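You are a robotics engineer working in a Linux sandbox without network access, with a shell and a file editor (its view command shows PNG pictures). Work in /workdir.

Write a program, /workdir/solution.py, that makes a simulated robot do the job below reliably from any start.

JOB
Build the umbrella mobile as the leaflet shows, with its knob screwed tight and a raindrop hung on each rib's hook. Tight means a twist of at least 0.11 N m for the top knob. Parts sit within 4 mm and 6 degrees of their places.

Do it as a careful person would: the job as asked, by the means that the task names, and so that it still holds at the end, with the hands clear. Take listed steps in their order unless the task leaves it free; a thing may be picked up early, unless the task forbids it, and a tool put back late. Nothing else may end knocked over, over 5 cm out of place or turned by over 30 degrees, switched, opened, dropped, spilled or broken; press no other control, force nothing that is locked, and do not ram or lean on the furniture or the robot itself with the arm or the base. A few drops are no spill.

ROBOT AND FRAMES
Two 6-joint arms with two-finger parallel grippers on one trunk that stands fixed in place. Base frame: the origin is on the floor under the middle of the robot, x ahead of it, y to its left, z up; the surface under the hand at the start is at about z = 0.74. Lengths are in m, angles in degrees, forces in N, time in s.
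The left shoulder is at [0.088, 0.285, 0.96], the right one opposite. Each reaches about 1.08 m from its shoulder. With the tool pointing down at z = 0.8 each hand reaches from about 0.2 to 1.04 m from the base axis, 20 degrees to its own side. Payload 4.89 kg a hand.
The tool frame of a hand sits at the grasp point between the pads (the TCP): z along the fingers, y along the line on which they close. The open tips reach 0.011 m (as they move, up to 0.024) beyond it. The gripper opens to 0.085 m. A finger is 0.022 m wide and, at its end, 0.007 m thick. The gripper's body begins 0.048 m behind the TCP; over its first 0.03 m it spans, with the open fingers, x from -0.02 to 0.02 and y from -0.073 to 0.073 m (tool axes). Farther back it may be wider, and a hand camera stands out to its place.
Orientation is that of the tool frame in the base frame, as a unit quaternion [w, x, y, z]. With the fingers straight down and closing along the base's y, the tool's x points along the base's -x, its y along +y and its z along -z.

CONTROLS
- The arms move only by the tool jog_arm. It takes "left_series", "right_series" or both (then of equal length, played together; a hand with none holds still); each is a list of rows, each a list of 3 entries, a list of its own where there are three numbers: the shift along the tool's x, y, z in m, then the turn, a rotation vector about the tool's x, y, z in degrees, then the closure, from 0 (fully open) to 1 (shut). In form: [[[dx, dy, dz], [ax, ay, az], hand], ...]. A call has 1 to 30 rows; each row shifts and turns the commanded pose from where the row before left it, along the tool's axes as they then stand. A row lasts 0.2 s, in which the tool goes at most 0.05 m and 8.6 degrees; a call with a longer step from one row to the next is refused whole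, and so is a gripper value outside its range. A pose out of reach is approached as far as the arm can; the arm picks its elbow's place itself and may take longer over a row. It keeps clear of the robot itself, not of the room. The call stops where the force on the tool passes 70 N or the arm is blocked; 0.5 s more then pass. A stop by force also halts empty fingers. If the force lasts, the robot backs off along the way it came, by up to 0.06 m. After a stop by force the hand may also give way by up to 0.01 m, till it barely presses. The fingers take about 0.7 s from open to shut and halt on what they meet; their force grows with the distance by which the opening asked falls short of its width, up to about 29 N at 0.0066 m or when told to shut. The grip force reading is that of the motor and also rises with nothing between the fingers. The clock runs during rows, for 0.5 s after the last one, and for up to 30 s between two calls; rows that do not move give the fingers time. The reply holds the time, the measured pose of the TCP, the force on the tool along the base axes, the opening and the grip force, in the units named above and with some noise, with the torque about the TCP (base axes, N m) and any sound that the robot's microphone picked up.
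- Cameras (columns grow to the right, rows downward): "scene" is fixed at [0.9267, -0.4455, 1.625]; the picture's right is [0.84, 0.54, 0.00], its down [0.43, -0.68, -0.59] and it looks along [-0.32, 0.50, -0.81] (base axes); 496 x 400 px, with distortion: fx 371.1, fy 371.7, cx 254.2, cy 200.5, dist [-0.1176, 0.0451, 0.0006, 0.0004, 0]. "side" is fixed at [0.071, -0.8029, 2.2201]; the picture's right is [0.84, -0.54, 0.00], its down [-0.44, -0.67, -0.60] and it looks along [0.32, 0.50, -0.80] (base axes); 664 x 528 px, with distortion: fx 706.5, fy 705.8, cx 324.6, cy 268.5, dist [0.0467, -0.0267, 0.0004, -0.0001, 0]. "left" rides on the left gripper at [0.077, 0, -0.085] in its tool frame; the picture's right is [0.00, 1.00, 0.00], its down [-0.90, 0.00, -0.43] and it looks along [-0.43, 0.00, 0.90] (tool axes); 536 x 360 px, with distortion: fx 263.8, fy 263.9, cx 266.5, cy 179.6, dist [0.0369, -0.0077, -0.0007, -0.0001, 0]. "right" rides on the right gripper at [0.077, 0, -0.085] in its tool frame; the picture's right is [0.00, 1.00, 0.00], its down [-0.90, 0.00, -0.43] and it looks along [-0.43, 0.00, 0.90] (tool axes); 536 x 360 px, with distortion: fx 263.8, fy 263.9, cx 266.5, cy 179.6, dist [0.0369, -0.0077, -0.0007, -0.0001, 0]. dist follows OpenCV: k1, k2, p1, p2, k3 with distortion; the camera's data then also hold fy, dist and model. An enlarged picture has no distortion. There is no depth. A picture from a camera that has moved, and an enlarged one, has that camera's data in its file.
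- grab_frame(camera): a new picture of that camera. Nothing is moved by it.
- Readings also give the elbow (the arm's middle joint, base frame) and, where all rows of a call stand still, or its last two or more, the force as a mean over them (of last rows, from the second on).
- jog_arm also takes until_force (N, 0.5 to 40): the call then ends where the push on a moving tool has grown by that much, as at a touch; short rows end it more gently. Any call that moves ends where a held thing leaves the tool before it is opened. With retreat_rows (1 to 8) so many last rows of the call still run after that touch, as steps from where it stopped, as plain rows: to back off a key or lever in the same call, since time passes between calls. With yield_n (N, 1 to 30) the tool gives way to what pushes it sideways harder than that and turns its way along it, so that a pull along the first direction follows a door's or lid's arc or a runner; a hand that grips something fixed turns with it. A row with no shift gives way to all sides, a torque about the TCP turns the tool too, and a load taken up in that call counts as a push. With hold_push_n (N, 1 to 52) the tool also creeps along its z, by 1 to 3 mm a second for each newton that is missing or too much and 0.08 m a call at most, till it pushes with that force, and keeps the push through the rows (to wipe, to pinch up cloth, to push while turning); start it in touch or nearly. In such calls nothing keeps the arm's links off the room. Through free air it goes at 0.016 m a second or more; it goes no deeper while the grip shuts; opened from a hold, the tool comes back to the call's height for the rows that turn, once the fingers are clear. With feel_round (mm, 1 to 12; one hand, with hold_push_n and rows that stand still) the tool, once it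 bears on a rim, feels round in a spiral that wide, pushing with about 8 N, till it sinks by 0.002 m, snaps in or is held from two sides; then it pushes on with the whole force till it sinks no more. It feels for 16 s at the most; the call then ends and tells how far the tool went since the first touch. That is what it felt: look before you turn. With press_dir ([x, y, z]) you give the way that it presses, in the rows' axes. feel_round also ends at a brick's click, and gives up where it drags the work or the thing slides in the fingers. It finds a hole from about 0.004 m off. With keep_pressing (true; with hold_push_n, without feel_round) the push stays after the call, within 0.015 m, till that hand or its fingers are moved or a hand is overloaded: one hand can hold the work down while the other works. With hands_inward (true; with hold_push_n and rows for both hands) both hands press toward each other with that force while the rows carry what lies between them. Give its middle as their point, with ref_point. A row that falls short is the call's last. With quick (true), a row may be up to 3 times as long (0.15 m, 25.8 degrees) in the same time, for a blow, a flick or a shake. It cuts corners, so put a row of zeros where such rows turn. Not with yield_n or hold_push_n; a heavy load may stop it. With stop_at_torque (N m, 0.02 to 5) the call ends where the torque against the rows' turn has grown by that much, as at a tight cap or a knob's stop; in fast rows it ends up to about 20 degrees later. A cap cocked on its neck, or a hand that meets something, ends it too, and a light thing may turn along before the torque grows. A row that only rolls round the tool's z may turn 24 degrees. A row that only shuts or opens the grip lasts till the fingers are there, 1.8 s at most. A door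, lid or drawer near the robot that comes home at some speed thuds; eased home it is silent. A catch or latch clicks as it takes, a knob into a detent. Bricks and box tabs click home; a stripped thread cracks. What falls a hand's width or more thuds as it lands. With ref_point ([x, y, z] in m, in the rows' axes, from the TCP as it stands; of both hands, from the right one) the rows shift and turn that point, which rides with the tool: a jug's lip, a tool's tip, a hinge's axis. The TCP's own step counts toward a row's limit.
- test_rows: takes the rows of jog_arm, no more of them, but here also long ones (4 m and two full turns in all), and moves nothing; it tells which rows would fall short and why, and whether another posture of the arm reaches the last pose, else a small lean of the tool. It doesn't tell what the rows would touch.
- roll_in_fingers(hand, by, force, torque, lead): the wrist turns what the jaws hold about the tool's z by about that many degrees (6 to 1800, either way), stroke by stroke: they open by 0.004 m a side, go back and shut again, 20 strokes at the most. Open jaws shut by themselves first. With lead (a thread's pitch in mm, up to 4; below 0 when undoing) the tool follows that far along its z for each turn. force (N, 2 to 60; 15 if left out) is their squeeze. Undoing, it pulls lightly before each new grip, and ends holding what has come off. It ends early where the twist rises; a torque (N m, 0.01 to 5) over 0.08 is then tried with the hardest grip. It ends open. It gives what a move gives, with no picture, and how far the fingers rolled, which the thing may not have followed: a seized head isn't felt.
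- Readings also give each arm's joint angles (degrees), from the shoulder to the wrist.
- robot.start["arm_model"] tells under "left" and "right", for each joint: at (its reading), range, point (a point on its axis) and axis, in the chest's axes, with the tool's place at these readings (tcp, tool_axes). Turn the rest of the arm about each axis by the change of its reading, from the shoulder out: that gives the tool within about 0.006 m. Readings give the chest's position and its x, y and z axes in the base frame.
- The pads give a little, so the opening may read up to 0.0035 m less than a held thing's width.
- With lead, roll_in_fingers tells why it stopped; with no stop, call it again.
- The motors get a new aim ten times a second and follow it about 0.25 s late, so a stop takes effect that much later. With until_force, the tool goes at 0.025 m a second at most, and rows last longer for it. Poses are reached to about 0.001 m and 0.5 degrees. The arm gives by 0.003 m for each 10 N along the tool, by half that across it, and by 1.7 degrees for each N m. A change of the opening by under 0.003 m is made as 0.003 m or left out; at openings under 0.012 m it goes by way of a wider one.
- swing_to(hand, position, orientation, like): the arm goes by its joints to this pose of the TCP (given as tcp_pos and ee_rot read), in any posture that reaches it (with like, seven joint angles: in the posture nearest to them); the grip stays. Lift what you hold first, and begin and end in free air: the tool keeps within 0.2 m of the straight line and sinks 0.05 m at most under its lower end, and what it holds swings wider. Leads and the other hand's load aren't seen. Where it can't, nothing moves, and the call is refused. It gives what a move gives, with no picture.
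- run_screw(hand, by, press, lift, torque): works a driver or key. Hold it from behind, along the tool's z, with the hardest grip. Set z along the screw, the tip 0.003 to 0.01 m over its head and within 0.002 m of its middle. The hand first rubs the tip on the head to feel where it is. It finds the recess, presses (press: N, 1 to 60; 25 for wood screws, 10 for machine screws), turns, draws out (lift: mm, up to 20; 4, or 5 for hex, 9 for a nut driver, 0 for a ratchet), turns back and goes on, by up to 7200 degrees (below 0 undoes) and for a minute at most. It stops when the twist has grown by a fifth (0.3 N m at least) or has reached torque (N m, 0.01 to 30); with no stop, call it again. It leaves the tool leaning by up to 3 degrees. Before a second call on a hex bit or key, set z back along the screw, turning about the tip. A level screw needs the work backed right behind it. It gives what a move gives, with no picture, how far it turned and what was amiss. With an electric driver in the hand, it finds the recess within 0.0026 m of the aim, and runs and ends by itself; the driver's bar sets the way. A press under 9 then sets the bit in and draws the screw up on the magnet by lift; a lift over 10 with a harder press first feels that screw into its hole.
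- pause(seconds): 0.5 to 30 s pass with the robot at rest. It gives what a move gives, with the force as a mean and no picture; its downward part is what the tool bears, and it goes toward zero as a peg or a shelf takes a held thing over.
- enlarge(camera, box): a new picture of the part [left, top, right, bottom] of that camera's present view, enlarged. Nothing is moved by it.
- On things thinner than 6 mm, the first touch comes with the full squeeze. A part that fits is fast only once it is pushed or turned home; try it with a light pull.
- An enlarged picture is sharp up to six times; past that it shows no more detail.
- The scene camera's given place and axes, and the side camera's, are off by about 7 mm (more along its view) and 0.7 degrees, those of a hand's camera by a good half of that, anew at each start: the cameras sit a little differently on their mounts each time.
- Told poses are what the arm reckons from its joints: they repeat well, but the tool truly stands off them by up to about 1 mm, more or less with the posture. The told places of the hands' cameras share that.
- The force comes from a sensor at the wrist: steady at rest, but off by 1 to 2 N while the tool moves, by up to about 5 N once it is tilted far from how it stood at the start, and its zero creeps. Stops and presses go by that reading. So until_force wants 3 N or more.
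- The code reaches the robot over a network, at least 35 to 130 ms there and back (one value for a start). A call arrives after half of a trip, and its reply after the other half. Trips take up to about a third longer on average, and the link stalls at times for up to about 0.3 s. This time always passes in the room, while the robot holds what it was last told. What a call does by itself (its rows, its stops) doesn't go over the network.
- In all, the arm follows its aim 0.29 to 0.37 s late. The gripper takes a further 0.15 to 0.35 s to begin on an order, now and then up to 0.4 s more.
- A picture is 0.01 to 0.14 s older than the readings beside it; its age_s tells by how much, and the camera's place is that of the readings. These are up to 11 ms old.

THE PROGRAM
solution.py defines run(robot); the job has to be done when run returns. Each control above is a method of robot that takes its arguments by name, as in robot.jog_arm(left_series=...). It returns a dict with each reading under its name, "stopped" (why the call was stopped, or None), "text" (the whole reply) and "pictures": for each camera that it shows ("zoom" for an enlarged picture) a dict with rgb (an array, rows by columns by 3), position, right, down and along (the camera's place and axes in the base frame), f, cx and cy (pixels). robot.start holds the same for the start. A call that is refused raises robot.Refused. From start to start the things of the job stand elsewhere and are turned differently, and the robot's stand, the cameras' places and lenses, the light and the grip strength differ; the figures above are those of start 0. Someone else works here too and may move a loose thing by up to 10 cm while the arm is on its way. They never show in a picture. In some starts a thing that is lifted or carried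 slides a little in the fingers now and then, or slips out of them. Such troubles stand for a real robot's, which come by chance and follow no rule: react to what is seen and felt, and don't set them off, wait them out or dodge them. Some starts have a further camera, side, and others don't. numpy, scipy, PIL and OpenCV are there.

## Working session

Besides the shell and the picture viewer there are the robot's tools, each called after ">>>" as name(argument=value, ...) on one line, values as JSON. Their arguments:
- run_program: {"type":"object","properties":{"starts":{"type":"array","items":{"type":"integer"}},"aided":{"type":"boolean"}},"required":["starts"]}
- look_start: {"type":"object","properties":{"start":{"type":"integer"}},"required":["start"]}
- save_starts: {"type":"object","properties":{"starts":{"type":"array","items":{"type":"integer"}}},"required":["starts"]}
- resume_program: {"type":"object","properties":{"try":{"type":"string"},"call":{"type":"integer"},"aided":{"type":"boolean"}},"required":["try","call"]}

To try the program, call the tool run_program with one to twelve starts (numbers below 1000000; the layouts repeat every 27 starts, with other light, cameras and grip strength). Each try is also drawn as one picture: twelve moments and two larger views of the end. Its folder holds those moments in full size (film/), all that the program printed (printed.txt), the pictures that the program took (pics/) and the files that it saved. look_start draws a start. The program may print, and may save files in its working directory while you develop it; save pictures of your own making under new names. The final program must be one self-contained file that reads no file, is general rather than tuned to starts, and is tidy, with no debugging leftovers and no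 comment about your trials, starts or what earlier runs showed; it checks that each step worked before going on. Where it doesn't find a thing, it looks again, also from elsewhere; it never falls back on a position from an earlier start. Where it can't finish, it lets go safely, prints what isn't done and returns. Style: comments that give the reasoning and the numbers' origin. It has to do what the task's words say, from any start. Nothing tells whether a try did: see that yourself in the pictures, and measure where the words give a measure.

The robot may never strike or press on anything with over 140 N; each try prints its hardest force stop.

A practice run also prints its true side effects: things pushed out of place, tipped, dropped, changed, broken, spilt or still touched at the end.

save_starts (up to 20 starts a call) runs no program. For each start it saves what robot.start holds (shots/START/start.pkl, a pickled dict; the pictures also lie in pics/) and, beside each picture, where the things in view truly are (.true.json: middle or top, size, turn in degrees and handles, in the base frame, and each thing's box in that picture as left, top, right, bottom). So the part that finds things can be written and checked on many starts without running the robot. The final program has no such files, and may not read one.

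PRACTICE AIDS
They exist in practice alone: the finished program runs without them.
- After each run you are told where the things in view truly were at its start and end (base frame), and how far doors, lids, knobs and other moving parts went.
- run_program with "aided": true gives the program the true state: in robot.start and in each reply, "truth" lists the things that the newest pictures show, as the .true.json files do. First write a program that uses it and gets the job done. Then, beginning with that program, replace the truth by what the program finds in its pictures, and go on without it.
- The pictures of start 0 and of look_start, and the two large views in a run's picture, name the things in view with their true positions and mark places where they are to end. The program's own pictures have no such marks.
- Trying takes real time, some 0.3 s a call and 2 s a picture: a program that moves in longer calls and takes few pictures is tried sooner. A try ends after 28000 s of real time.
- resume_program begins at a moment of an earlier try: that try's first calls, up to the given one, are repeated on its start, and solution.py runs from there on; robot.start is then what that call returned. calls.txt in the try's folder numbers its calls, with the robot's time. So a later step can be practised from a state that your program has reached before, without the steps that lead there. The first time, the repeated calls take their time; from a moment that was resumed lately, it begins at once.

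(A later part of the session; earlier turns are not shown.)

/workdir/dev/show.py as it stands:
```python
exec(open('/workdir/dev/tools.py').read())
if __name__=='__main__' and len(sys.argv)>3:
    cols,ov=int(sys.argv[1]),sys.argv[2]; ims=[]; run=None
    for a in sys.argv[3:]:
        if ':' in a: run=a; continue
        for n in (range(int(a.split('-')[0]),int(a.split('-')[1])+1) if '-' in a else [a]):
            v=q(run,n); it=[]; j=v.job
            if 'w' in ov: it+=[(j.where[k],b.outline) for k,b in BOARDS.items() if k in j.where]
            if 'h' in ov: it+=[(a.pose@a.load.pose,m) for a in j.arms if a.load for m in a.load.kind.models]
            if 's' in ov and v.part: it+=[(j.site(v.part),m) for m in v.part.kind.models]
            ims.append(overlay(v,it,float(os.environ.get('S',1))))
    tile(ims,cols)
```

>>> run_program(starts=[36,38,39,40,54,55,57,58])

```text
start 36: the program ran to its end; ended at 1037 s after 481 calls; force stops 0; side effects: none; picture: runs/019_start36/film.png
truly, at the start (base frame, m): puddle base middle [0.668, 0.008, 0.758], turned 168.0 degrees; plywood duck middle [0.651, -0.32, 0.772], turned -85.0 degrees; plywood duck middle [0.697, -0.315, 0.772], turned -85.0 degrees; plywood splash middle [0.743, -0.311, 0.772], turned -85.0 degrees; plywood splash middle [0.789, -0.306, 0.772], turned -85.0 degrees; mobile mast middle [0.8, -0.17, 0.849], turned -85.0 degrees; slotted hub middle [0.654, -0.198, 0.772], turned -85.0 degrees; umbrella rib middle [0.528, 0.214, 0.782], turned -71.0 degrees; hanging raindrop middle [0.491, 0.323, 0.781], turned -71.0 degrees; umbrella rib middle [0.562, 0.226, 0.782], turned -71.0 degrees; hanging raindrop middle [0.525, 0.335, 0.781], turned -71.0 degrees; umbrella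 rib middle [0.596, 0.238, 0.782], turned -71.0 degrees; hanging raindrop middle [0.559, 0.347, 0.781], turned -71.0 degrees; umbrella rib middle [0.63, 0.25, 0.782], turned -71.0 degrees; hanging raindrop middle [0.593, 0.358, 0.781], turned -71.0 degrees; umbrella rib middle [0.664, 0.261, 0.782], turned -71.0 degrees
truly, at the end (base frame, m): puddle base middle [0.668, 0.008, 0.758], turned 168.0 degrees; plywood duck middle [0.638, 0.061, 0.774], turned 168.0 degrees; plywood duck middle [0.73, 0.042, 0.774], turned 168.0 degrees; plywood splash middle [0.617, -0.012, 0.774], turned 168.0 degrees; plywood splash middle [0.719, -0.033, 0.774], turned -12.0 degrees; mobile mast middle [0.675, 0.011, 0.853], turned -72.0 degrees; slotted hub middle [0.675, 0.011, 0.89], turned -72.0 degrees; umbrella rib middle [0.614, 0.024, 0.903], turned 168.0 degrees; hanging raindrop middle [0.49, 0.323, 0.781], turned -71.0 degrees; umbrella rib middle [0.736, -0.002, 0.903], turned -12.0 degrees; hanging raindrop middle [0.524, 0.335, 0.781], turned -71.0 degrees; umbrella rib middle [0.633, -0.035, 0.903], turned -132.0 degrees; hanging raindrop middle [0.558, 0.346, 0.781], turned -71.0 degrees; umbrella rib middle [0.717, 0.057, 0.903], turned 48.0 degrees; hanging raindrop middle [0.592, 0.358, 0.781], turned -71.0 degrees; umbrella rib middle [0.694, -0.049, 0.903], turned -72.0 degrees
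Trouble: the splash 1 has slipped out of the fingers.
Trouble: the splash 1 has slipped out of the fingers.
Trouble: the splash 2 has slipped out of the fingers.
Trouble: the hub has slipped out of the fingers.
Trouble: the cap has slipped out of the fingers.
Trouble: the base is not to be seen.
Trouble: the base is not to be seen.
Trouble: the base is not to be seen.
Trouble: the base is not to be seen.
Trouble: the base is not to be seen.
Trouble: the base is not to be seen.
Trouble: the base is not to be seen.
Giving up: 8 tries at one step have failed.
Not built in: cap, knob, drop 1, drop 2, drop 3, drop 4, drop 5, drop 6

start 38: the program ran to its end; ended at 1196 s after 523 calls; force stops 0; side effects: none; picture: runs/019_start38/film.png
truly, at the start (base frame, m): puddle base middle [0.617, -0.001, 0.758], turned 115.0 degrees; plywood duck middle [0.672, -0.37, 0.772], turned -76.0 degrees; plywood duck middle [0.717, -0.359, 0.772], turned -76.0 degrees; plywood splash middle [0.761, -0.348, 0.772], turned -76.0 degrees; plywood splash middle [0.806, -0.337, 0.772], turned -76.0 degrees; mobile mast middle [0.798, -0.201, 0.849], turned -76.0 degrees; slotted hub middle [0.657, -0.25, 0.772], turned -76.0 degrees; umbrella rib middle [0.574, 0.228, 0.782], turned -91.0 degrees; hanging raindrop middle [0.576, 0.343, 0.781], turned -91.0 degrees; umbrella rib middle [0.61, 0.227, 0.782], turned -91.0 degrees; hanging raindrop middle [0.612, 0.342, 0.781], turned -91.0 degrees; umbrella rib middle [0.646, 0.227, 0.782], turned -91.0 degrees; hanging raindrop middle [0.648, 0.342, 0.781], turned -91.0 degrees; umbrella rib middle [0.682, 0.226, 0.782], turned -91.0 degrees; hanging raindrop middle [0.684, 0.341, 0.781], turned -91.0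 degrees; umbrella rib middle [0.718, 0.225, 0.782], turned -91.0 degrees
truly, at the end (base frame, m): puddle base middle [0.617, -0.001, 0.758], turned 115.0 degrees; plywood duck middle [0.641, 0.055, 0.774], turned 116.0 degrees; plywood duck middle [0.682, -0.03, 0.774], turned 115.0 degrees; plywood splash middle [0.57, 0.027, 0.774], turned 115.0 degrees; plywood splash middle [0.615, -0.067, 0.774], turned 115.0 degrees; mobile mast middle [0.623, -0.006, 0.853], turned -65.0 degrees; slotted hub middle [0.623, -0.006, 0.89], turned -65.0 degrees; umbrella rib middle [0.596, 0.05, 0.905], turned 116.0 degrees; hanging raindrop middle [0.579, 0.089, 0.878], turned -154.0 degrees; umbrella rib middle [0.65, -0.062, 0.904], turned -65.0 degrees; hanging raindrop middle [0.668, -0.099, 0.875], turned -154.0 degrees; umbrella rib middle [0.561, -0.001, 0.905], turned 175.0 degrees; hanging raindrop middle [0.52, 0.003, 0.878], turned 85.0 degrees; umbrella rib middle [0.685, -0.011, 0.904], turned -4.0 degrees; hanging raindrop middle [0.727, -0.013, 0.876], turned 85.0 degrees; umbrella rib middle [0.588, -0.057, 0.904], turned -124.0 degrees
The mobile is built and its knob is tight.

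start 39: the program ran to its end; ended at 1141 s after 519 calls; force stops 0; side effects: none; picture: runs/019_start39/film.png
truly, at the start (base frame, m): puddle base middle [0.782, 0.027, 0.758], turned -165.0 degrees; plywood duck middle [0.61, -0.269, 0.772], turned -102.0 degrees; plywood duck middle [0.655, -0.279, 0.772], turned -102.0 degrees; plywood splash middle [0.7, -0.289, 0.772], turned -102.0 degrees; plywood splash middle [0.745, -0.299, 0.772], turned -102.0 degrees; mobile mast middle [0.798, -0.173, 0.849], turned -102.0 degrees; slotted hub middle [0.65, -0.155, 0.772], turned -102.0 degrees; umbrella rib middle [0.734, 0.287, 0.782], turned -102.0 degrees; hanging raindrop middle [0.758, 0.4, 0.781], turned -102.0 degrees; umbrella rib middle [0.769, 0.28, 0.782], turned -102.0 degrees; hanging raindrop middle [0.793, 0.392, 0.781], turned -102.0 degrees; umbrella rib middle [0.804, 0.272, 0.782], turned -102.0 degrees; hanging raindrop middle [0.828, 0.385, 0.781], turned -102.0 degrees; umbrella rib middle [0.84, 0.265, 0.782], turned -102.0 degrees; hanging raindrop middle [0.864, 0.377, 0.781], turned -102.0 degrees; umbrella rib middle [0.875, 0.257, 0.782], turned -102.0 degrees
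truly, at the end (base frame, m): puddle base middle [0.661, 0.014, 0.758], turned -165.0 degrees; plywood duck middle [0.609, 0.047, 0.774], turned -165.0 degrees; plywood duck middle [0.701, 0.072, 0.774], turned -165.0 degrees; plywood splash middle [0.625, -0.028, 0.774], turned -165.0 degrees; plywood splash middle [0.725, 0.0, 0.774], turned -165.0 degrees; mobile mast middle [0.666, 0.019, 0.853], turned -44.0 degrees; slotted hub middle [0.666, 0.019, 0.89], turned -44.0 degrees; umbrella rib middle [0.606, 0.001, 0.904], turned -164.0 degrees; hanging raindrop middle [0.566, -0.01, 0.875], turned 106.0 degrees; umbrella rib middle [0.725, 0.036, 0.905], turned 16.0 degrees; hanging raindrop middle [0.765, 0.048, 0.878], turned 105.0 degrees; umbrella rib middle [0.651, -0.042, 0.904], turned -104.0 degrees; hanging raindrop middle [0.642, -0.082, 0.876], turned 165.0 degrees; umbrella rib middle [0.681, 0.079, 0.905], turned 76.0 degrees; hanging raindrop middle [0.691, 0.122, 0.878], turned 165.0 degrees; umbrella rib middle [0.71, -0.024, 0.905], turned -44.0 degrees
The mobile is built and its knob is tight.

start 40: the program ran to its end; ended at 1152 s after 524 calls; force stops 0; side effects: none; picture: runs/019_start40/film.png
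truly, at the start (base frame, m): puddle base middle [0.699, -0.019, 0.758], turned -87.0 degrees; plywood duck middle [0.771, -0.363, 0.772], turned -75.0 degrees; plywood duck middle [0.816, -0.351, 0.772], turned -75.0 degrees; plywood splash middle [0.86, -0.339, 0.772], turned -75.0 degrees; plywood splash middle [0.904, -0.327, 0.772], turned -75.0 degrees; mobile mast middle [0.893, -0.191, 0.849], turned -75.0 degrees; slotted hub middle [0.754, -0.243, 0.772], turned -75.0 degrees; umbrella rib middle [0.794, 0.218, 0.782], turned -73.0 degrees; hanging raindrop middle [0.759, 0.327, 0.781], turned -73.0 degrees; umbrella rib middle [0.828, 0.228, 0.782], turned -73.0 degrees; hanging raindrop middle [0.794, 0.338, 0.781], turned -73.0 degrees; umbrella rib middle [0.862, 0.239, 0.782], turned -73.0 degrees; hanging raindrop middle [0.828, 0.349, 0.781], turned -73.0 degrees; umbrella rib middle [0.897, 0.25, 0.782], turned -73.0 degrees; hanging raindrop middle [0.862, 0.359, 0.781], turned -73.0 degrees; umbrella rib middle [0.931, 0.26, 0.782], turned -73.0 degrees
truly, at the end (base frame, m): puddle base middle [0.67, -0.021, 0.758], turned -87.0 degrees; plywood duck middle [0.626, -0.063, 0.774], turned -88.0 degrees; plywood duck middle [0.622, 0.031, 0.774], turned -87.0 degrees; plywood splash middle [0.702, -0.065, 0.774], turned 92.0 degrees; plywood splash middle [0.698, 0.039, 0.774], turned -87.0 degrees; mobile mast middle [0.666, -0.015, 0.853], turned -88.0 degrees; slotted hub middle [0.666, -0.015, 0.89], turned -88.0 degrees; umbrella rib middle [0.669, -0.077, 0.904], turned -87.0 degrees; hanging raindrop middle [0.672, -0.118, 0.876], turned 2.0 degrees; umbrella rib middle [0.663, 0.047, 0.905], turned 93.0 degrees; hanging raindrop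 middle [0.662, 0.089, 0.877], turned 2.0 degrees; umbrella rib middle [0.721, -0.044, 0.904], turned -28.0 degrees; hanging raindrop middle [0.759, -0.064, 0.875], turned 62.0 degrees; umbrella rib middle [0.611, 0.014, 0.905], turned 152.0 degrees; hanging raindrop middle [0.574, 0.033, 0.878], turned 62.0 degrees; umbrella rib middle [0.719, 0.018, 0.904], turned 33.0 degrees
The mobile is built and its knob is tight.

start 54: the program ran to its end; ended at 1130 s after 500 calls; force stops 0; side effects: none; picture: runs/019_start54/film.png
truly, at the start (base frame, m): puddle base middle [0.659, 0.022, 0.758], turned -18.0 degrees; plywood duck middle [0.6, -0.352, 0.772], turned -54.0 degrees; plywood duck middle [0.637, -0.326, 0.772], turned -54.0 degrees; plywood splash middle [0.674, -0.299, 0.772], turned -54.0 degrees; plywood splash middle [0.712, -0.272, 0.772], turned -54.0 degrees; mobile mast middle [0.653, -0.149, 0.849], turned -54.0 degrees; slotted hub middle [0.541, -0.246, 0.772], turned -54.0 degrees; umbrella rib middle [0.634, 0.234, 0.782], turned -92.0 degrees; hanging raindrop middle [0.639, 0.349, 0.781], turned -92.0 degrees; umbrella rib middle [0.67, 0.233, 0.782], turned -92.0 degrees; hanging raindrop middle [0.675, 0.348, 0.781], turned -92.0 degrees; umbrella rib middle [0.706, 0.231, 0.782], turned -92.0 degrees; hanging raindrop middle [0.711, 0.346, 0.781], turned -92.0 degrees; umbrella rib middle [0.742, 0.23, 0.782], turned -92.0 degrees; hanging raindrop middle [0.747, 0.345, 0.781], turned -92.0 degrees; umbrella rib middle [0.778, 0.228, 0.782], turned -92.0 degrees
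truly, at the end (base frame, m): puddle base middle [0.659, 0.022, 0.758], turned -18.0 degrees; plywood duck middle [0.682, -0.034, 0.774], turned -18.0 degrees; plywood duck middle [0.593, -0.004, 0.774], turned -18.0 degrees; plywood splash middle [0.711, 0.037, 0.774], turned -19.0 degrees; plywood splash middle [0.612, 0.069, 0.774], turned 162.0 degrees; mobile mast middle [0.651, 0.02, 0.853], turned -78.0 degrees; slotted hub middle [0.651, 0.02, 0.89], turned -18.0 degrees; umbrella rib middle [0.711, 0.001, 0.904], turned -18.0 degrees; hanging raindrop middle [0.75, -0.012, 0.875], turned 72.0 degrees; umbrella rib middle [0.593, 0.039, 0.905], turned 162.0 degrees; hanging raindrop middle [0.553, 0.053, 0.878], turned 72.0 degrees; umbrella rib middle [0.698, 0.062, 0.904], turned 42.0 degrees; hanging raindrop middle [0.728, 0.091, 0.876], turned 131.0 degrees; umbrella rib middle [0.605, -0.021, 0.905], turned -138.0 degrees; hanging raindrop middle [0.574, -0.048, 0.878], turned 132.0 degrees; umbrella rib middle [0.638, 0.081, 0.905], turned 102.0 degrees
Trouble: the drop 6 did not pass over its hook.
The mobile is built and its knob is tight.

start 55: the program ran to its end; ended at 1126 s after 520 calls; force stops 0; side effects: none; picture: runs/019_start55/film.png
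truly, at the start (base frame, m): puddle base middle [0.747, -0.039, 0.758], turned 6.0 degrees; plywood duck middle [0.673, -0.347, 0.772], turned -87.0 degrees; plywood duck middle [0.719, -0.345, 0.772], turned -87.0 degrees; plywood splash middle [0.765, -0.342, 0.772], turned -87.0 degrees; plywood splash middle [0.811, -0.339, 0.772], turned -87.0 degrees; mobile mast middle [0.828, -0.204, 0.849], turned -87.0 degrees; slotted hub middle [0.681, -0.226, 0.772], turned -87.0 degrees; umbrella rib middle [0.541, 0.255, 0.782], turned -118.0 degrees; hanging raindrop middle [0.596, 0.356, 0.781], turned -118.0 degrees; umbrella rib middle [0.573, 0.238, 0.782], turned -118.0 degrees; hanging raindrop middle [0.627, 0.339, 0.781], turned -118.0 degrees; umbrella rib middle [0.604, 0.221, 0.782], turned -118.0 degrees; hanging raindrop middle [0.659, 0.322, 0.781], turned -118.0 degrees; umbrella rib middle [0.636, 0.204, 0.782], turned -118.0 degrees; hanging raindrop middle [0.691, 0.305, 0.781], turned -118.0 degrees; umbrella rib middle [0.668, 0.186, 0.782], turned -118.0 degrees
truly, at the end (base frame, m): puddle base middle [0.675, -0.018, 0.758], turned 6.0 degrees; plywood duck middle [0.72, -0.059, 0.774], turned 6.0 degrees; plywood duck middle [0.627, -0.069, 0.774], turned 6.0 degrees; plywood splash middle [0.718, 0.017, 0.774], turned 6.0 degrees; plywood splash middle [0.614, 0.006, 0.774], turned -174.0 degrees; mobile mast middle [0.669, -0.022, 0.853], turned -54.0 degrees; slotted hub middle [0.669, -0.023, 0.89], turned -54.0 degrees; umbrella rib middle [0.731, -0.016, 0.904], turned 6.0 degrees; hanging raindrop middle [0.772, -0.012, 0.875], turned 96.0 degrees; umbrella rib middle [0.608, -0.03, 0.905], turned -174.0 degrees; hanging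 raindrop middle [0.566, -0.035, 0.878], turned 96.0 degrees; umbrella rib middle [0.694, 0.034, 0.904], turned 67.0 degrees; hanging raindrop middle [0.711, 0.072, 0.876], turned 156.0 degrees; umbrella rib middle [0.645, -0.079, 0.905], turned -114.0 degrees; hanging raindrop middle [0.628, -0.117, 0.877], turned 156.0 degrees; umbrella rib middle [0.633, 0.027, 0.905], turned 126.0 degrees
The mobile is built and its knob is tight.

start 57: the program ran to its end; ended at 1164 s after 499 calls; force stops 0; side effects: none; picture: runs/019_start57/film.png
truly, at the start (base frame, m): puddle base middle [0.454, 0.01, 0.758], turned -28.0 degrees; plywood duck middle [0.485, -0.328, 0.772], turned -100.0 degrees; plywood duck middle [0.53, -0.336, 0.772], turned -100.0 degrees; plywood splash middle [0.575, -0.343, 0.772], turned -100.0 degrees; plywood splash middle [0.621, -0.351, 0.772], turned -100.0 degrees; mobile mast middle [0.667, -0.223, 0.849], turned -100.0 degrees; slotted hub middle [0.519, -0.212, 0.772], turned -100.0 degrees; umbrella rib middle [0.521, 0.233, 0.782], turned -92.0 degrees; hanging raindrop middle [0.524, 0.348, 0.781], turned -92.0 degrees; umbrella rib middle [0.557, 0.232, 0.782], turned -92.0 degrees; hanging raindrop middle [0.56, 0.347, 0.781], turned -92.0 degrees; umbrella rib middle [0.592, 0.231, 0.782], turned -92.0 degrees; hanging raindrop middle [0.596, 0.346, 0.781], turned -92.0 degrees; umbrella rib middle [0.628, 0.23, 0.782], turned -92.0 degrees; hanging raindrop middle [0.632, 0.345, 0.781], turned -92.0 degrees; umbrella rib middle [0.664, 0.228, 0.782], turned -92.0 degrees
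truly, at the end (base frame, m): puddle base middle [0.454, 0.01, 0.758], turned -28.0 degrees; plywood duck middle [0.468, -0.049, 0.774], turned -28.0 degrees; plywood duck middle [0.385, -0.005, 0.774], turned -28.0 degrees; plywood splash middle [0.508, 0.016, 0.774], turned 152.0 degrees; plywood splash middle [0.416, 0.064, 0.774], turned 152.0 degrees; mobile mast middle [0.446, 0.01, 0.853], turned -28.0 degrees; slotted hub middle [0.446, 0.009, 0.89], turned -28.0 degrees; umbrella rib middle [0.501, -0.019, 0.904], turned -27.0 degrees; hanging raindrop middle [0.539, -0.038, 0.876], turned 62.0 degrees; umbrella rib middle [0.391, 0.038, 0.905], turned 152.0 degrees; hanging raindrop middle [0.354, 0.056, 0.877], turned 62.0 degrees; umbrella rib middle [0.498, 0.043, 0.905], turned 33.0 degrees; hanging raindrop middle [0.534, 0.065, 0.877], turned 122.0 degrees; umbrella rib middle [0.394, -0.024, 0.904], turned -147.0 degrees; hanging raindrop middle [0.36, -0.047, 0.876], turned 122.0 degrees; umbrella rib middle [0.444, 0.071, 0.906], turned 92.0 degrees
The mobile is built and its knob is tight.

start 58: the program ran to its end; ended at 1952 s after 965 calls; force stops 0; side effects: none; picture: runs/019_start58/film.png
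truly, at the start (base frame, m): puddle base middle [0.597, -0.006, 0.758], turned 111.0 degrees; plywood duck middle [0.586, -0.397, 0.772], turned -56.0 degrees; plywood duck middle [0.624, -0.371, 0.772], turned -56.0 degrees; plywood splash middle [0.662, -0.346, 0.772], turned -56.0 degrees; plywood splash middle [0.701, -0.32, 0.772], turned -56.0 degrees; mobile mast middle [0.647, -0.195, 0.849], turned -56.0 degrees; slotted hub middle [0.531, -0.289, 0.772], turned -56.0 degrees; umbrella rib middle [0.566, 0.257, 0.782], turned -92.0 degrees; hanging raindrop middle [0.57, 0.372, 0.781], turned -92.0 degrees; umbrella rib middle [0.602, 0.256, 0.782], turned -92.0 degrees; hanging raindrop middle [0.606, 0.371, 0.781], turned -92.0 degrees; umbrella rib middle [0.638, 0.254, 0.782], turned -92.0 degrees; hanging raindrop middle [0.642, 0.369, 0.781], turned -92.0 degrees; umbrella rib middle [0.674, 0.253, 0.782], turned -92.0 degrees; hanging raindrop middle [0.678, 0.368, 0.781], turned -92.0 degrees; umbrella rib middle [0.71, 0.252, 0.782], turned -92.0 degrees
truly, at the end (base frame, m): puddle base middle [0.597, -0.006, 0.758], turned 111.0 degrees; plywood duck middle [0.624, 0.048, 0.774], turned 111.0 degrees; plywood duck middle [0.659, -0.039, 0.774], turned 111.0 degrees; plywood splash middle [0.552, 0.026, 0.774], turned 111.0 degrees; plywood splash middle [0.59, -0.071, 0.774], turned 111.0 degrees; mobile mast middle [0.602, -0.011, 0.853], turned -69.0 degrees; slotted hub middle [0.603, -0.011, 0.89], turned 51.0 degrees; umbrella rib middle [0.468, 0.13, 0.765], turned 0.0 degrees; hanging raindrop middle [0.569, 0.372, 0.781], turned -92.0 degrees; umbrella rib middle [0.601, 0.256, 0.782], turned -92.0 degrees; hanging raindrop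 middle [0.605, 0.371, 0.781], turned -92.0 degrees; umbrella rib middle [0.637, 0.254, 0.782], turned -92.0 degrees; hanging raindrop middle [0.641, 0.369, 0.781], turned -92.0 degrees; umbrella rib middle [0.673, 0.253, 0.782], turned -92.0 degrees; hanging raindrop middle [0.677, 0.368, 0.781], turned -92.0 degrees; umbrella rib middle [0.709, 0.252, 0.782], turned -92.0 degrees
Trouble: the splash 1 has slipped out of the fingers.
Trouble: the fingers missed the splash 1.
Trouble: the fingers missed the splash 1.
Trouble: the fingers missed the splash 1.
Trouble: the fingers missed the splash 1.
Trouble: the hub has slipped out of the fingers.
Trouble: the hub is not to be seen.
Trouble: the rib 1 did not go home.
Trouble: the rib 1 did not go home.
Trouble: the rib 1 did not go home.
Trouble: the rib 1 did not go home.
Trouble: the rib 1 did not go home.
Trouble: the rib 1 did not go home.
Trouble: the rib 1 did not go home.
Trouble: the rib 1 did not go home.
Giving up: 8 tries at one step have failed.
Not built in: rib 1, rib 2, rib 3, rib 4, rib 5, rib 6, cap, knob, drop 1, drop 2, drop 3, drop 4, drop 5, drop 6
```

```bash
cd /workdir && f() { grep -v -E "guess|follow|  ?pad |checkpoint|calibrate| top " runs/019_start$1/log.txt | cut -d' ' -f1,2,4- | sed 's/  */ /g; s/\[ /[/g; s/ \]/]/g; s/-0\. /0. /g; s/\[0. 0. 0. 0. 0. 0.\]/0/' | cut -c1-130; }; f 36 | grep -v -E "(duck|rib) [0-9]" | awk '!s[$3$4$5$6$7$8$9$10]++' | head -70; echo; f 58 | grep -v -E "duck [0-9]" | grep -v "felt rib 1 6 (" | head -120
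```

```text
c5 p1 find tray 0.7 [[0.77]] [0.7314 -0.2421 0.7518 yaw -84.47]
c7 p2 find rack 0.7 [[0.85]] [0.5990 0.2763 0.7541 yaw -71.24]
c9 p3 find base 0.7 [[0.89]] [0.6728 0.0085 0.7669 yaw 167.44]
c42 p16 find tray 0.7 [[0.86]] [0.7252 -0.2436 0.7593 yaw -84.59]
c44 p17 find rack 0.7 [[0.85]] [0.5999 0.2786 0.7481 yaw -70.92]
c99 p26 gripped splash 1 4 4 [-0.1 -0.4 0.1]
c101 p26 STOPPED jog_arm stopped in row 8 (right hand): the held thing left the tool; the commanded pose is now the measured one
c101 p26 HEARD heard: thudstopped in row 8 (right hand): the held thing le
c101 p26 TROUBLE the splash 1 has slipped out of the fingers
c104 p27 find base 0.7 [[0.79]] [0.6744 0.0111 0.7611 yaw 167.72]
c106 p28 find rack 0.7 [[0.86]] [0.6003 0.2785 0.7482 yaw -70.94]
c109 p29 find tray 0.7 [[0.76]] [0.7296 -0.2432 0.7598 yaw -84.51]
c115 p32 locate splash 1 [0.74 -0.31 0.77] 1.18 [756.84 -304.95 761.35 63.69 -76.93 -79.59]
c121 p35 closer splash 1 [0.75 -0.3 0.76] 1.06 [757.08 -305.01 761.52 63.15 -77.96 -78.68]
c121 p35 gather splash 1 253 2.9 46 [0. 19.67 20.57 69.45 -69.45 69.18] False
c126 p35 reached True 0.229 [0.2 -0.9 1.]
c128 p35 gripped splash 1 46.8 46 [-0.6 -0.7 2.4]
c134 p37 inspect splash 1 [-1.53 0.48 0.61 1.06 -0.32 0.68] [0.74 0.77]
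c134 p37 pass splash 1 16 0.276 4 [0. 0. 32. 180. 0. 0.] -102 13.9
c136 p37 STOPPED jog_arm stopped in row 11 (right hand): the held thing left the tool; the commanded pose is now the measured one
c136 p37 HEARD heard: thudstopped in row 11 (right hand): the held thing l
c139 p38 find base 0.7 [[0.79]] [0.6744 0.0105 0.7609 yaw 167.61]
c141 p39 find rack 0.7 [[0.85]] [0.6001 0.2782 0.7481 yaw -70.93]
c144 p40 find tray 0.7 [[0.76]] [0.7254 -0.2437 0.7594 yaw -84.49]
c150 p43 locate splash 1 [0.5 0. 0.77] 1.14 [484.66 52.09 741.42 85.69 -32.38 -33.47]
c157 p46 closer splash 1 [0.48 0.04 0.74] 0.778 [484.26 51.75 742.4 -38.53 -103.04 102.03]
c157 p46 gather splash 1 485 2.86 14 [0. -21.38 -11.58 -69.14 -69.14 -69.37] False
c161 p46 reached True 0.189 [-0.4 0.1 1.7]
c163 p46 gripped splash 1 14 14 [0.1 0.1 1.]
c169 p48 inspect splash 1 [0.54 -0.74 0.33 0.58 1.9 0.25] [0.02 0.9]
c169 p48 pass splash 1 20 0.226 4 [0. 0. 32. 180. 0. 0.] 101 -12.3
c175 p48 gripped splash 1 4 4 [0.3 -0.6 1.8]
c181 p49 inspect splash 1 [1.52 0. 1.92 0. -0.04 0.] [0.45]
c185 p50 felt splash 1 6 0 True [0.2 0.34 -0.02] [0.4 -0.2 1.2]
c189 p51 confirm splash 1 left [2.4 0.71] [[0.4]] 0.624
c196 p52 gripped splash 2 4 4 [0.3 -0.2 0.4]
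c197 p52 STOPPED jog_arm stopped in row 6 (right hand): the held thing left the tool; the commanded pose is now the measured one
c197 p52 TROUBLE the splash 2 has slipped out of the fingers
c202 p53 find base 0.7 [[0.85]] [0.6742 0.0107 0.7611 yaw 167.80]
c204 p54 find rack 0.7 [[0.85]] [0.6002 0.2786 0.7481 yaw -70.92]
c207 p55 find tray 0.7 [[0.77]] [0.7253 -0.2436 0.7594 yaw -84.52]
c213 p58 locate splash 2 [0.79 -0.31 0.77] 1.04 [788.7 -306.09 759.06 -0.03 -0.47 -84.62]
c219 p61 closer splash 2 [0.79 -0.31 0.77] 1.05 [788.61 -305.8 758.75 -0.39 -0.02 -84.78]
c219 p61 gather splash 2 213 0.455 4 [0. 0. 32. 0. 180. 0.] True
c223 p61 reached False -0.519 [0.5 0.2 0.9]
c224 p61 gripped splash 2 4 4 [0.5 0.1 1.1]
c229 p62 inspect splash 2 [0.16 0. -0.58 0. 0.21 0.] [0.38]
c233 p63 felt splash 2 6 0 True [0.37 0.38 0.03] [-0.3 -0.3 1.7]
c237 p64 confirm splash 2 left [1.2 0.09] [[0.41]] 0.601
c242 p65 gripped mast 10 10 [0.1 -0.1 0.4]
c247 p67 inspect mast [-0.45 -0.42 1.22 -0.16 0.07 0.] [0.83 0.02 0.24 0.77 0.38 0.39]
c253 p68 felt mast 6 0 True [-0.37 0.26 -2.02] [0.4 -0.1 1.]
c257 p69 confirm mast left [1.67 0.13] [[0.7]] 1
c264 p70 gripped hub 56 56 [0.5 -0.2 0.1]
c266 p70 STOPPED jog_arm stopped in row 7 (right hand): the held thing left the tool; the commanded pose is now the measured one
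c266 p70 HEARD heard: thudstopped in row 7 (right hand): the held thing le
c266 p70 TROUBLE the hub has slipped out of the fingers
c270 p71 find base 0.7 [[0.8]] [0.6742 0.0109 0.7610 yaw 167.67]
c275 p73 find tray 0.7 [[0.76]] [0.7252 -0.2436 0.7595 yaw -84.50]
c281 p76 locate hub [0.65 -0.2 0.77] 0.851 [653.1 -197.33 783.36 0.21 0.04 -84.52]
c287 p79 closer hub [0.65 -0.2 0.77] 0.933 [652.77 -197.22 783.78 -0.11 0.24 -84.58]
c287 p79 gather hub 437 0.0621 56 [0. 0. 8. 127.28 -127.28 -0.] True
c293 p79 reached False -4.18 [0.4 0.3 0.3]
c295 p79 gripped hub 56 56 [0.6 0. -0.4]
c301 p81 inspect hub [0.06 -0.12 0.78 -0.06 -0.26 -0.04] [0.68 0.64]
c308 p82 felt hub 6 0 True [-0.37 -0.04 0.3] [0.2 0.4 1.3]
c312 p83 confirm hub left [1.53 0.02] [[0.82]] 1
c434 p109 gripped cap 40.8 43 [-0.9 3.3 0.8]
c435 p109 TROUBLE the cap has slipped out of the fingers
c440 p110 find base 0.7 [[0.17]] [0.6604 0.0086 0.7428 yaw -39.77]

c3 p1 find tray 0.7 [[0.97]] [0.6192 -0.2955 0.7611 yaw -56.56]
c5 p2 find rack 0.7 [[0.84]] [0.6562 0.2873 0.7506 yaw -91.78]
c7 p3 find base 0.7 [[0.89]] [0.6014 -0.0135 0.7643 yaw 111.74]
c40 p16 find tray 0.7 [[0.97]] [0.6157 -0.2953 0.7584 yaw -56.37]
c42 p17 find rack 0.7 [[0.85]] [0.6567 0.2907 0.7479 yaw -92.13]
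c95 p26 gripped splash 1 4 4 [0.6 1.1 0.7]
c98 p26 STOPPED jog_arm stopped in row 10 (right hand): the held thing left the tool; the commanded pose is now the measured one
c98 p26 HEARD heard: thudstopped in row 10 (right hand): the held thing l
c98 p26 TROUBLE the splash 1 has slipped out of the fingers
c101 p27 find base 0.7 [[0.78]] [0.6015 -0.0104 0.7617 yaw 111.47]
c103 p28 find rack 0.7 [[0.84]] [0.6569 0.2904 0.7475 yaw -92.11]
c106 p29 find tray 0.7 [[0.97]] [0.6154 -0.2960 0.7580 yaw -56.64]
c112 p32 locate splash 1 [0.63 -0.27 0.77] 0.44 [556.36 -283.99 784.17 20.93 -56.3 -70.51]
c118 p35 closer splash 1 [0.55 -0.28 0.79] 0.323 [500.05 -289.9 784.7 -116.89 110.23 -24.18]
c118 p35 gather splash 1 101 3.06 14 [0. -17.95 -19.65 -42.46 42.46 82.55] False
c121 p35 reached True -0.0751 [0.9 -0.9 -1.]
c123 p35 gripped splash 1 0 14 [0.1 -1.1 -2.1]
c124 p35 TROUBLE the fingers missed the splash 1
c129 p36 find base 0.7 [[0.78]] [0.6014 -0.0100 0.7614 yaw 111.47]
c131 p37 find rack 0.7 [[0.84]] [0.6569 0.2906 0.7477 yaw -92.11]
c134 p38 find tray 0.7 [[0.98]] [0.6154 -0.2957 0.7583 yaw -56.63]
c140 p41 locate splash 1 [0.5 -0.29 0.77] 0.393 [501.93 -286.77 782.38 13.42 55.34 72.88]
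c146 p44 closer splash 1 [0.51 -0.28 0.79] 0.288 [553.19 -306.74 782.53 -102.36 -64.19 -16.88]
c146 p44 gather splash 1 75 3.43 4 [27.09 0. -11.41 -77.86 0. 162.29] False
c150 p44 reached False -2.57 [0.8 -1.6 -2.2]
c152 p44 gripped splash 1 0 4 [1.7 -1.8 0.]
c153 p44 TROUBLE the fingers missed the splash 1
c158 p45 find base 0.7 [[0.79]] [0.6015 -0.0099 0.7618 yaw 111.46]
c160 p46 find rack 0.7 [[0.83]] [0.6568 0.2909 0.7479 yaw -92.13]
c163 p47 find tray 0.7 [[0.97]] [0.6143 -0.2955 0.7583 yaw -56.87]
c169 p50 locate splash 1 [0.55 -0.3 0.77] 0.452 [500.13 -282.58 779.66 -77.28 95.58 -19.56]
c175 p53 closer splash 1 [0.51 -0.28 0.77] 0.291 [503.13 -300.79 781.85 -73.89 58.93 56.89]
c175 p53 gather splash 1 238 2.82 4 [-25.02 0. -11.23 110.39 0. 142.17] False
c178 p53 reached True -1.53 [-0.4 -0.3 0.8]
c180 p53 gripped splash 1 0 4 [-0.9 -0.3 -0.2]
c181 p53 TROUBLE the fingers missed the splash 1
c186 p54 find base 0.7 [[0.77]] [0.6013 -0.0099 0.7618 yaw 111.44]
c188 p55 find rack 0.7 [[0.85]] [0.6567 0.2910 0.7477 yaw -92.09]
c191 p56 find tray 0.7 [[0.97]] [0.6144 -0.2957 0.7582 yaw -56.86]
c197 p59 locate splash 1 [0.5 -0.29 0.77] 0.385 [501.11 -280.42 779.34 111.64 86.75 67.18]
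c203 p62 closer splash 1 [0.51 -0.28 0.77] 0.281 [503.9 -301.05 786.66 -111.33 71.91 3.91]
c203 p62 gather splash 1 108 3.2 48.9 [-18.69 -5.37 -0.51 22.63 56.2 92.35] False
c209 p62 reached False -2.66 [0.2 0.3 0.8]
c211 p62 gripped splash 1 0 48.9 [-11.3 6.5 21.1]
c212 p62 TROUBLE the fingers missed the splash 1
c217 p63 find base 0.7 [[0.78]] [0.6015 -0.0100 0.7615 yaw 111.42]
c219 p64 find rack 0.7 [[0.85]] [0.6568 0.2905 0.7478 yaw -92.12]
c222 p65 find tray 0.7 [[0.97]] [0.6249 -0.3066 0.7575 yaw -55.32]
c228 p68 locate splash 1 [0.51 -0.29 0.77] 1.11 [640.78 -306.6 761.47 -17.71 -119.07 119.16]
c234 p71 closer splash 1 [0.64 -0.32 0.76] 1.1 [640.77 -306.71 762.07 -17.25 -119.02 119.01]
c234 p71 gather splash 1 371 2.99 46 [0. -19.69 20.47 -69.22 -69.22 -69.32] False
c238 p71 reached True -0.0452 [-0.1 -0.2 0.4]
c240 p71 gripped splash 1 46.8 46 [0.1 -0.3 -0.3]
c246 p73 inspect splash 1 [-0.87 0.96 -0.23 -0.99 1.13 -0.01] [0.17 0.76]
c246 p73 pass splash 1 16 1.05 4 [0. 0. 32. 0. 180. 0.] -104 12
c253 p73 gripped splash 1 4 4 [1.1 1.3 -0.6]
c259 p74 inspect splash 1 [1.82 0. 0.12 0. -0.16 -0.] [0.41]
c265 p75 felt splash 1 6 0 True [-0.35 0.32 0.03] [0.1 -0.8 2.2]
c270 p76 confirm splash 1 left [0.66 0.04] [[0.86]] 0.638
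c278 p77 gripped splash 2 4 4 [0.5 0.2 0.2]
c282 p78 inspect splash 2 [0.49 0. 0.38 0. -0.03 0.] [0.52]
c288 p79 felt splash 2 6 0 True [0.03 -0.66 11.32] [0.1 -0.8 0.4]
c293 p79 felt splash 2 6 (1.1, 0, 0, 0, 0, 0) True [0.07 0.55 -0.08] [0.2 -1. 0.6]
c298 p80 confirm splash 2 right [0.8 0.18] [[0.94]] 0.639
c305 p81 gripped mast 10 10 [-0.4 -0.2 0.]
c310 p83 inspect mast [-1.16 1. -1.91 0.24 -0.23 -0.] [0.79 0.02 0.56 0.81 0.28 0.58]
c314 p84 felt mast 6 0 True [-0.25 -0.17 0.71] [0.8 -0.1 0.9]
c318 p85 confirm mast left [1.05 0.03] [[0.74]] 1
c324 p86 gripped hub 56.4 56 [-0.2 -0.5 -0.5]
c325 p86 STOPPED jog_arm stopped in row 6 (right hand): the held thing left the tool; the commanded pose is now the measured one
c325 p86 TROUBLE the hub has slipped out of the fingers
c330 p87 find base 0.7 [[0.78]] [0.6017 -0.0100 0.7615 yaw 111.39]
c332 p88 find rack 0.7 [[0.84]] [0.6568 0.2907 0.7477 yaw -92.16]
c335 p89 find tray 0.7 [[1.]] [0.6243 -0.3066 0.7577 yaw -55.47]
c341 p92 locate hub [0.54 -0.3 0.77] 0.354 [537.07 -293.69 781.16 124. -67.99 -1.5]
c347 p95 closer hub [0.54 -0.29 0.79] 0.194 [545.04 -296.96 776.69 71.24 115.62 -54.2]
c353 p98 locate hub [0.74 -0.3 0.77] 0.0394 [538.72 -303.43 778.22 12.93 9.22 -46.33]
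c360 p101 locate hub [0.34 -0.3 0.77] 0.0165 [537.86 -301.8 782.59 -0.96 -1.86 -64.51]
c367 p104 locate hub [0.54 -0.5 0.77] 0.0311 [537.59 -300.8 780.65 -1.31 -5.32 -58.64]
c373 p107 locate hub [0.54 -0.1 0.77] 0.144 [559.69 -83.01 931.31 -87.04 40.08 53.67]
c379 p110 locate hub [0.74 -0.5 0.77] 0 None
c385 p113 locate hub [0.74 -0.1 0.77] 0.116 [830.75 4.72 797.19 -77.52 43.02 123.34]
c392 p116 locate hub [0.34 -0.5 0.77] 0.000513 [537.74 -299.88 784.12 0.12 0.39 -55.76]
c399 p119 locate hub [0.34 -0.1 0.77] 0 None
c399 p119 locate hub [0.14 -0.3 0.77] 0 None
c399 p119 locate hub [0.54 -0.7 0.77] 0 None
c406 p122 locate hub [0.54 0.1 0.77] 0.171 [604.32 -25.46 783.06 84.22 53.52 -89.13]
c406 p122 locate hub [0.94 -0.3 0.77] 0 None
c406 p122 locate hub [0.74 -0.7 0.77] 0 None
c412 p125 locate hub [0.74 0.1 0.77] 0.25 [833.17 -13.24 808.56 -44.39 83.25 -18.37]
c419 p128 closer hub [0.82 -0.02 0.81] 0.0873 [894.3 -8.75 817.29 -33.8 -106.45 -128.65]
c419 p128 locate hub [0.14 -0.5 0.77] 0 None
c419 p128 locate hub [0.14 -0.1 0.77] 0 None
c419 p128 locate hub [0.34 -0.7 0.77] 0 None
c426 p131 locate hub [0.34 0.1 0.77] 0 None
c426 p131 locate hub [0.94 -0.5 0.77] 0 None
c426 p131 locate hub [0.94 -0.1 0.77] 0 None
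c426 p131 locate hub [0.14 -0.7 0.77] 0 None
c426 p131 locate hub [0.14 0.1 0.77] 0 None
c426 p131 locate hub [0.94 -0.7 0.77] 0 None
c426 p131 locate hub [0.94 0.1 0.77] 0 None
c426 p131 locate hub [0.54 -0.9 0.77] 0 None
c432 p134 locate hub [0.54 0.3 0.77] 0.196 [581.98 322.86 894.5 44.8 -104.58 102.9]
c432 p134 locate hub [0.34 -0.9 0.77] 0 None
c438 p137 locate hub [0.34 0.3 0.77] 0 None
c438 p137 locate hub [0.74 -0.9 0.77] 0 None
c444 p140 locate hub [0.74 0.3 0.77] 0.263 [859.48 205.43 776.67 -87.77 -72.93 -114.91]
c450 p143 closer hub [0.85 0.2 0.78] 0.175 [896.17 199.3 829.99 -4.43 71.31 -7.83]
c450 p143 locate hub [0.14 -0.9 0.77] 0 None
c450 p143 locate hub [0.14 0.3 0.77] 0 None
c450 p143 locate hub [0.94 -0.9 0.77] 0 None
c450 p143 locate hub [0.94 0.3 0.77] 0 None
c450 p143 locate hub [0.54 -1.1 0.77] 0 None
c450 p143 locate hub [0.54 0.5 0.77] 0 None
c450 p143 locate hub [0.74 -1.1 0.77] 0 None
c450 p143 locate hub [0.34 -1.1 0.77] 0 None
c450 p143 locate hub [0.34 0.5 0.77] 0 None
c450 p143 locate hub [0.74 0.5 0.77] 0 None
c450 p143 locate hub [0.14 -1.1 0.77] 0 None
c450 p143 locate hub [0.94 -1.1 0.77] 0 None
```

```bash
cd /workdir && sed -n '/hub is not to be seen/,$p' runs/019_start58/log.txt | grep -v -E "guess|  ?pad |checkpoint|find" | cut -d' ' -f1,2,4- | sed 's/  */ /g; s/\[ /[/g; s/ \]/]/g; s/-0\. /0. /g; s/\[0. 0. 0. 0. 0. 0.\]/0/' | cut -c1-130 | head -32; S=0.9 python3 dev/show.py 3 - 019:58 30-32 66-68 90-95
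```

```text
c450 p143 TROUBLE the hub is not to be seen
c463 p149 locate hub [0.54 -0.3 0.77] 0.31 [536.97 -293.54 781.43 144.06 3.77 -27.62]
c469 p152 closer hub [0.54 -0.29 0.79] 0.281 [533.81 -287.12 779.97 149.94 77.14 -60.43]
c469 p152 gather hub 477 2.42 56 [-6.5 -3.75 -22.85 -69.56 -18.64 -135.42] False
c475 p152 reached False -3.34 [-0.5 0.1 0.8]
c477 p152 gripped hub 56.4 56 [-0.8 0.2 0.1]
c483 p154 inspect hub [-0.65 1.07 9.47 2.73 -29.17 -2.15] [0.3 0.65]
c483 p154 pass hub 180 1.13 56 [-11.64 -6.72 9.52 -37.79 141.05 11.81] -101 101
c492 p154 gripped hub 55.9 56 [0. 5.1 -1.]
c500 p156 inspect hub [1.79 -0.27 0.71 -0.68 -0.1 0.38] [0.23 0.32]
c502 p157 follow base [-0.89 -0.13 -0.67 0. 0. 0.56] [[0.29]]
c505 p157 felt hub 6 0 True [-0.57 -0.95 -0.47] [-0.8 0.4 0.8]
c509 p158 confirm hub right [1.1 0.03] [[0.42]] 1
c511 p159 follow rack [-0.68 -0.09 0.07 0. 0. 0.08] [[0.42]]
c516 p159 gripped rib 1 4 4 [1.2 0.1 1.7]
c520 p160 inspect rib 1 [-0.09 0. 0.14 0. -1.15 -0.] [0.84]
c521 p161 top [0. 0. 0.24 -0.15 0.19 0.04] [0.43]
c524 p161 felt rib 1 6 0 True [0.72 -0.87 15.88] [-0.7 1.2 2.7]
c527 p161 felt rib 1 6 (1.1, 0, 0, 0, 0, 0) True [-0.63 -0.45 15.81] [-0.1 0. 2.4]
c532 p161 felt rib 1 6 (-1.1, 0, 0, 0, 0, 0) True [1.78 -0.01 15.96] [-0.4 0.9 0.7]
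c537 p161 felt rib 1 6 (0, 1.1, 0, 0, 0, 0) True [1.65 0.04 15.86] [-0.8 0.4 2.5]
c542 p161 felt rib 1 6 (0, -1.1, 0, 0, 0, 0) True [0.3 -1.69 15.79] [-0.7 0.5 1.4]
c543 p161 TROUBLE the rib 1 did not go home
c547 p162 inspect rib 1 [-0.05 0. 0. 0. 0. 0.] [0.83]
c548 p163 top [0. 0. 0.47 -0.07 0.11 -0.48] [0.43]
c553 p163 felt rib 1 6 0 True [-0.13 0.47 15.87] [-1.1 0.2 2.1]
c557 p163 felt rib 1 6 (1.1, 0, 0, 0, 0, 0) True [-0.93 -1.03 15.88] [-1.6 0.9 3.4]
c561 p163 felt rib 1 6 (-1.1, 0, 0, 0, 0, 0) True [1.81 -0.06 16.33] [-0.2 0.8 2.2]
c566 p163 felt rib 1 6 (0, 1.1, 0, 0, 0, 0) True [0.75 1.25 15.95] [-0.7 1.1 1.1]
c570 p163 felt rib 1 6 (0, -1.1, 0, 0, 0, 0) True [0.66 -1.8 16.05] [-0.6 0.2 1.2]
c574 p163 felt rib 1 6 (np.float64(2.2), np.float64(0.0), 0, 0, 0, 0) True [-1.73 0.17 15.8] [-0.1 0.9 1.7]
c579 p163 felt rib 1 6 (np.float64(1.5556349186104048), np.float64(1.5556349186104046), 0, 0, 0, 0) True [-1.07 1.5 15.99] [-1.3 0
```

View /workdir/v/a.png

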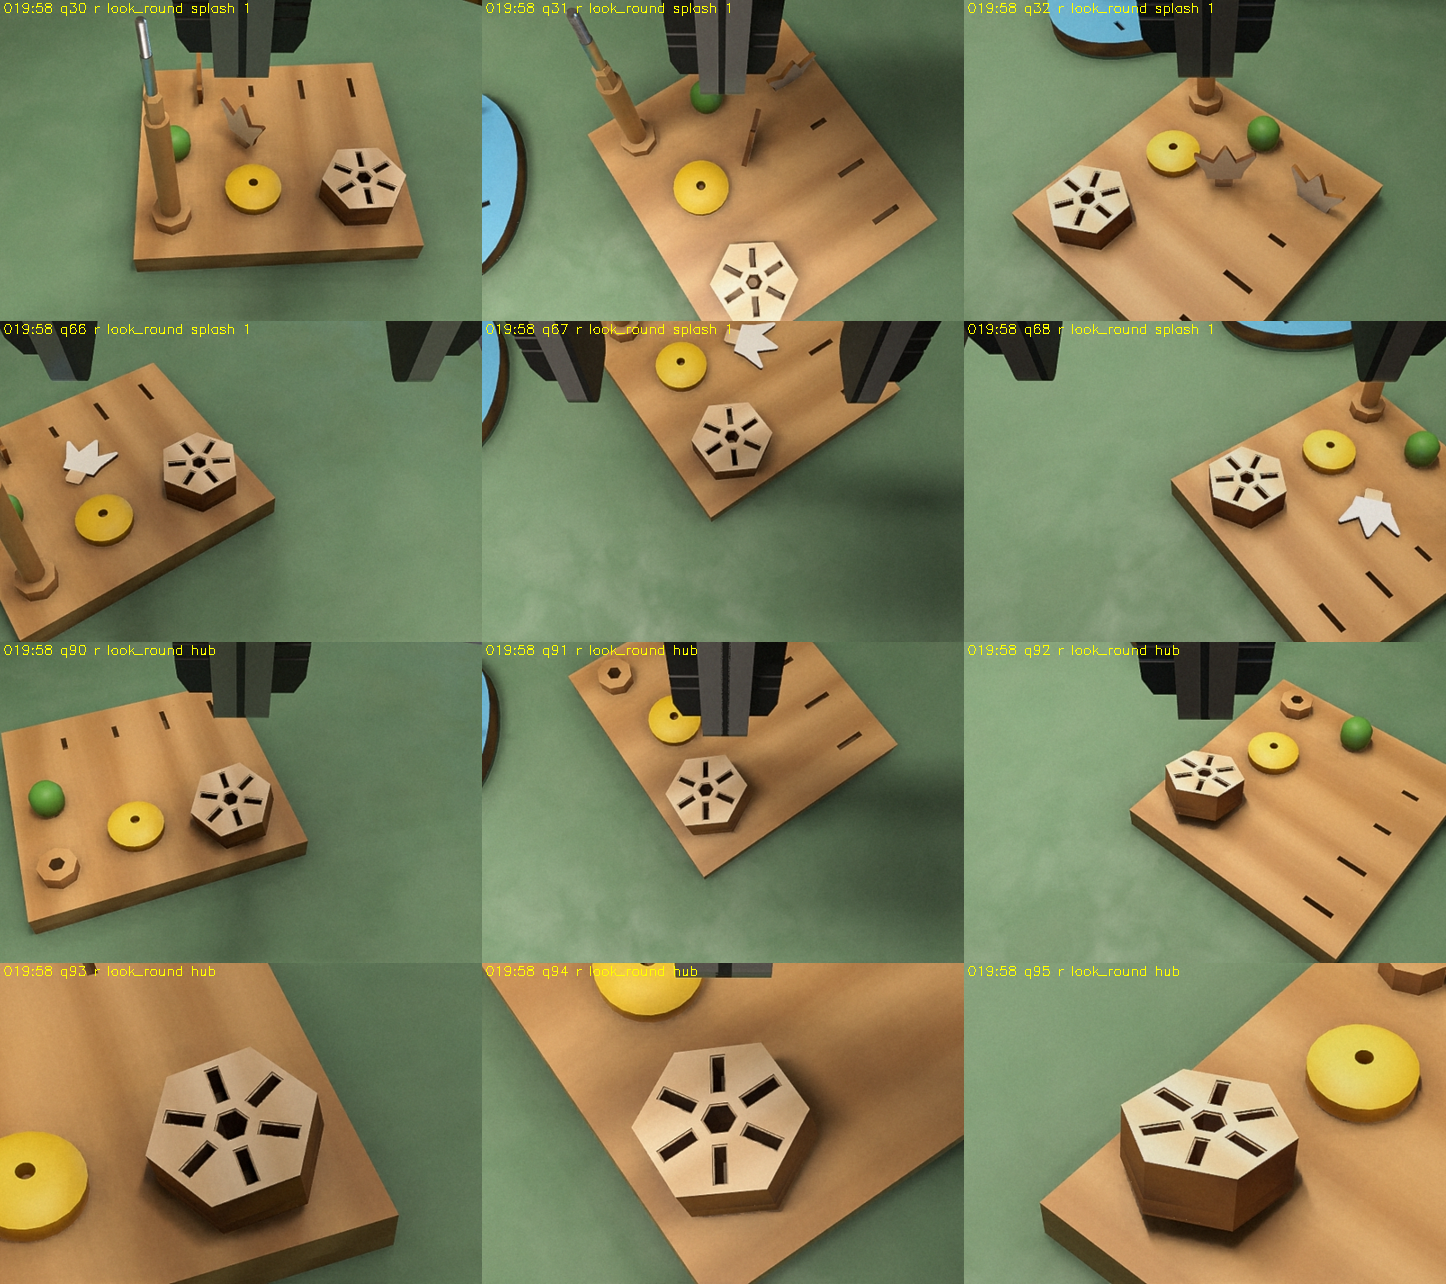

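```bash
cd /workdir && S=1 python3 dev/show.py 3 hw 019:58 153-156 161 019:36 110
```

```text
(no output)
```

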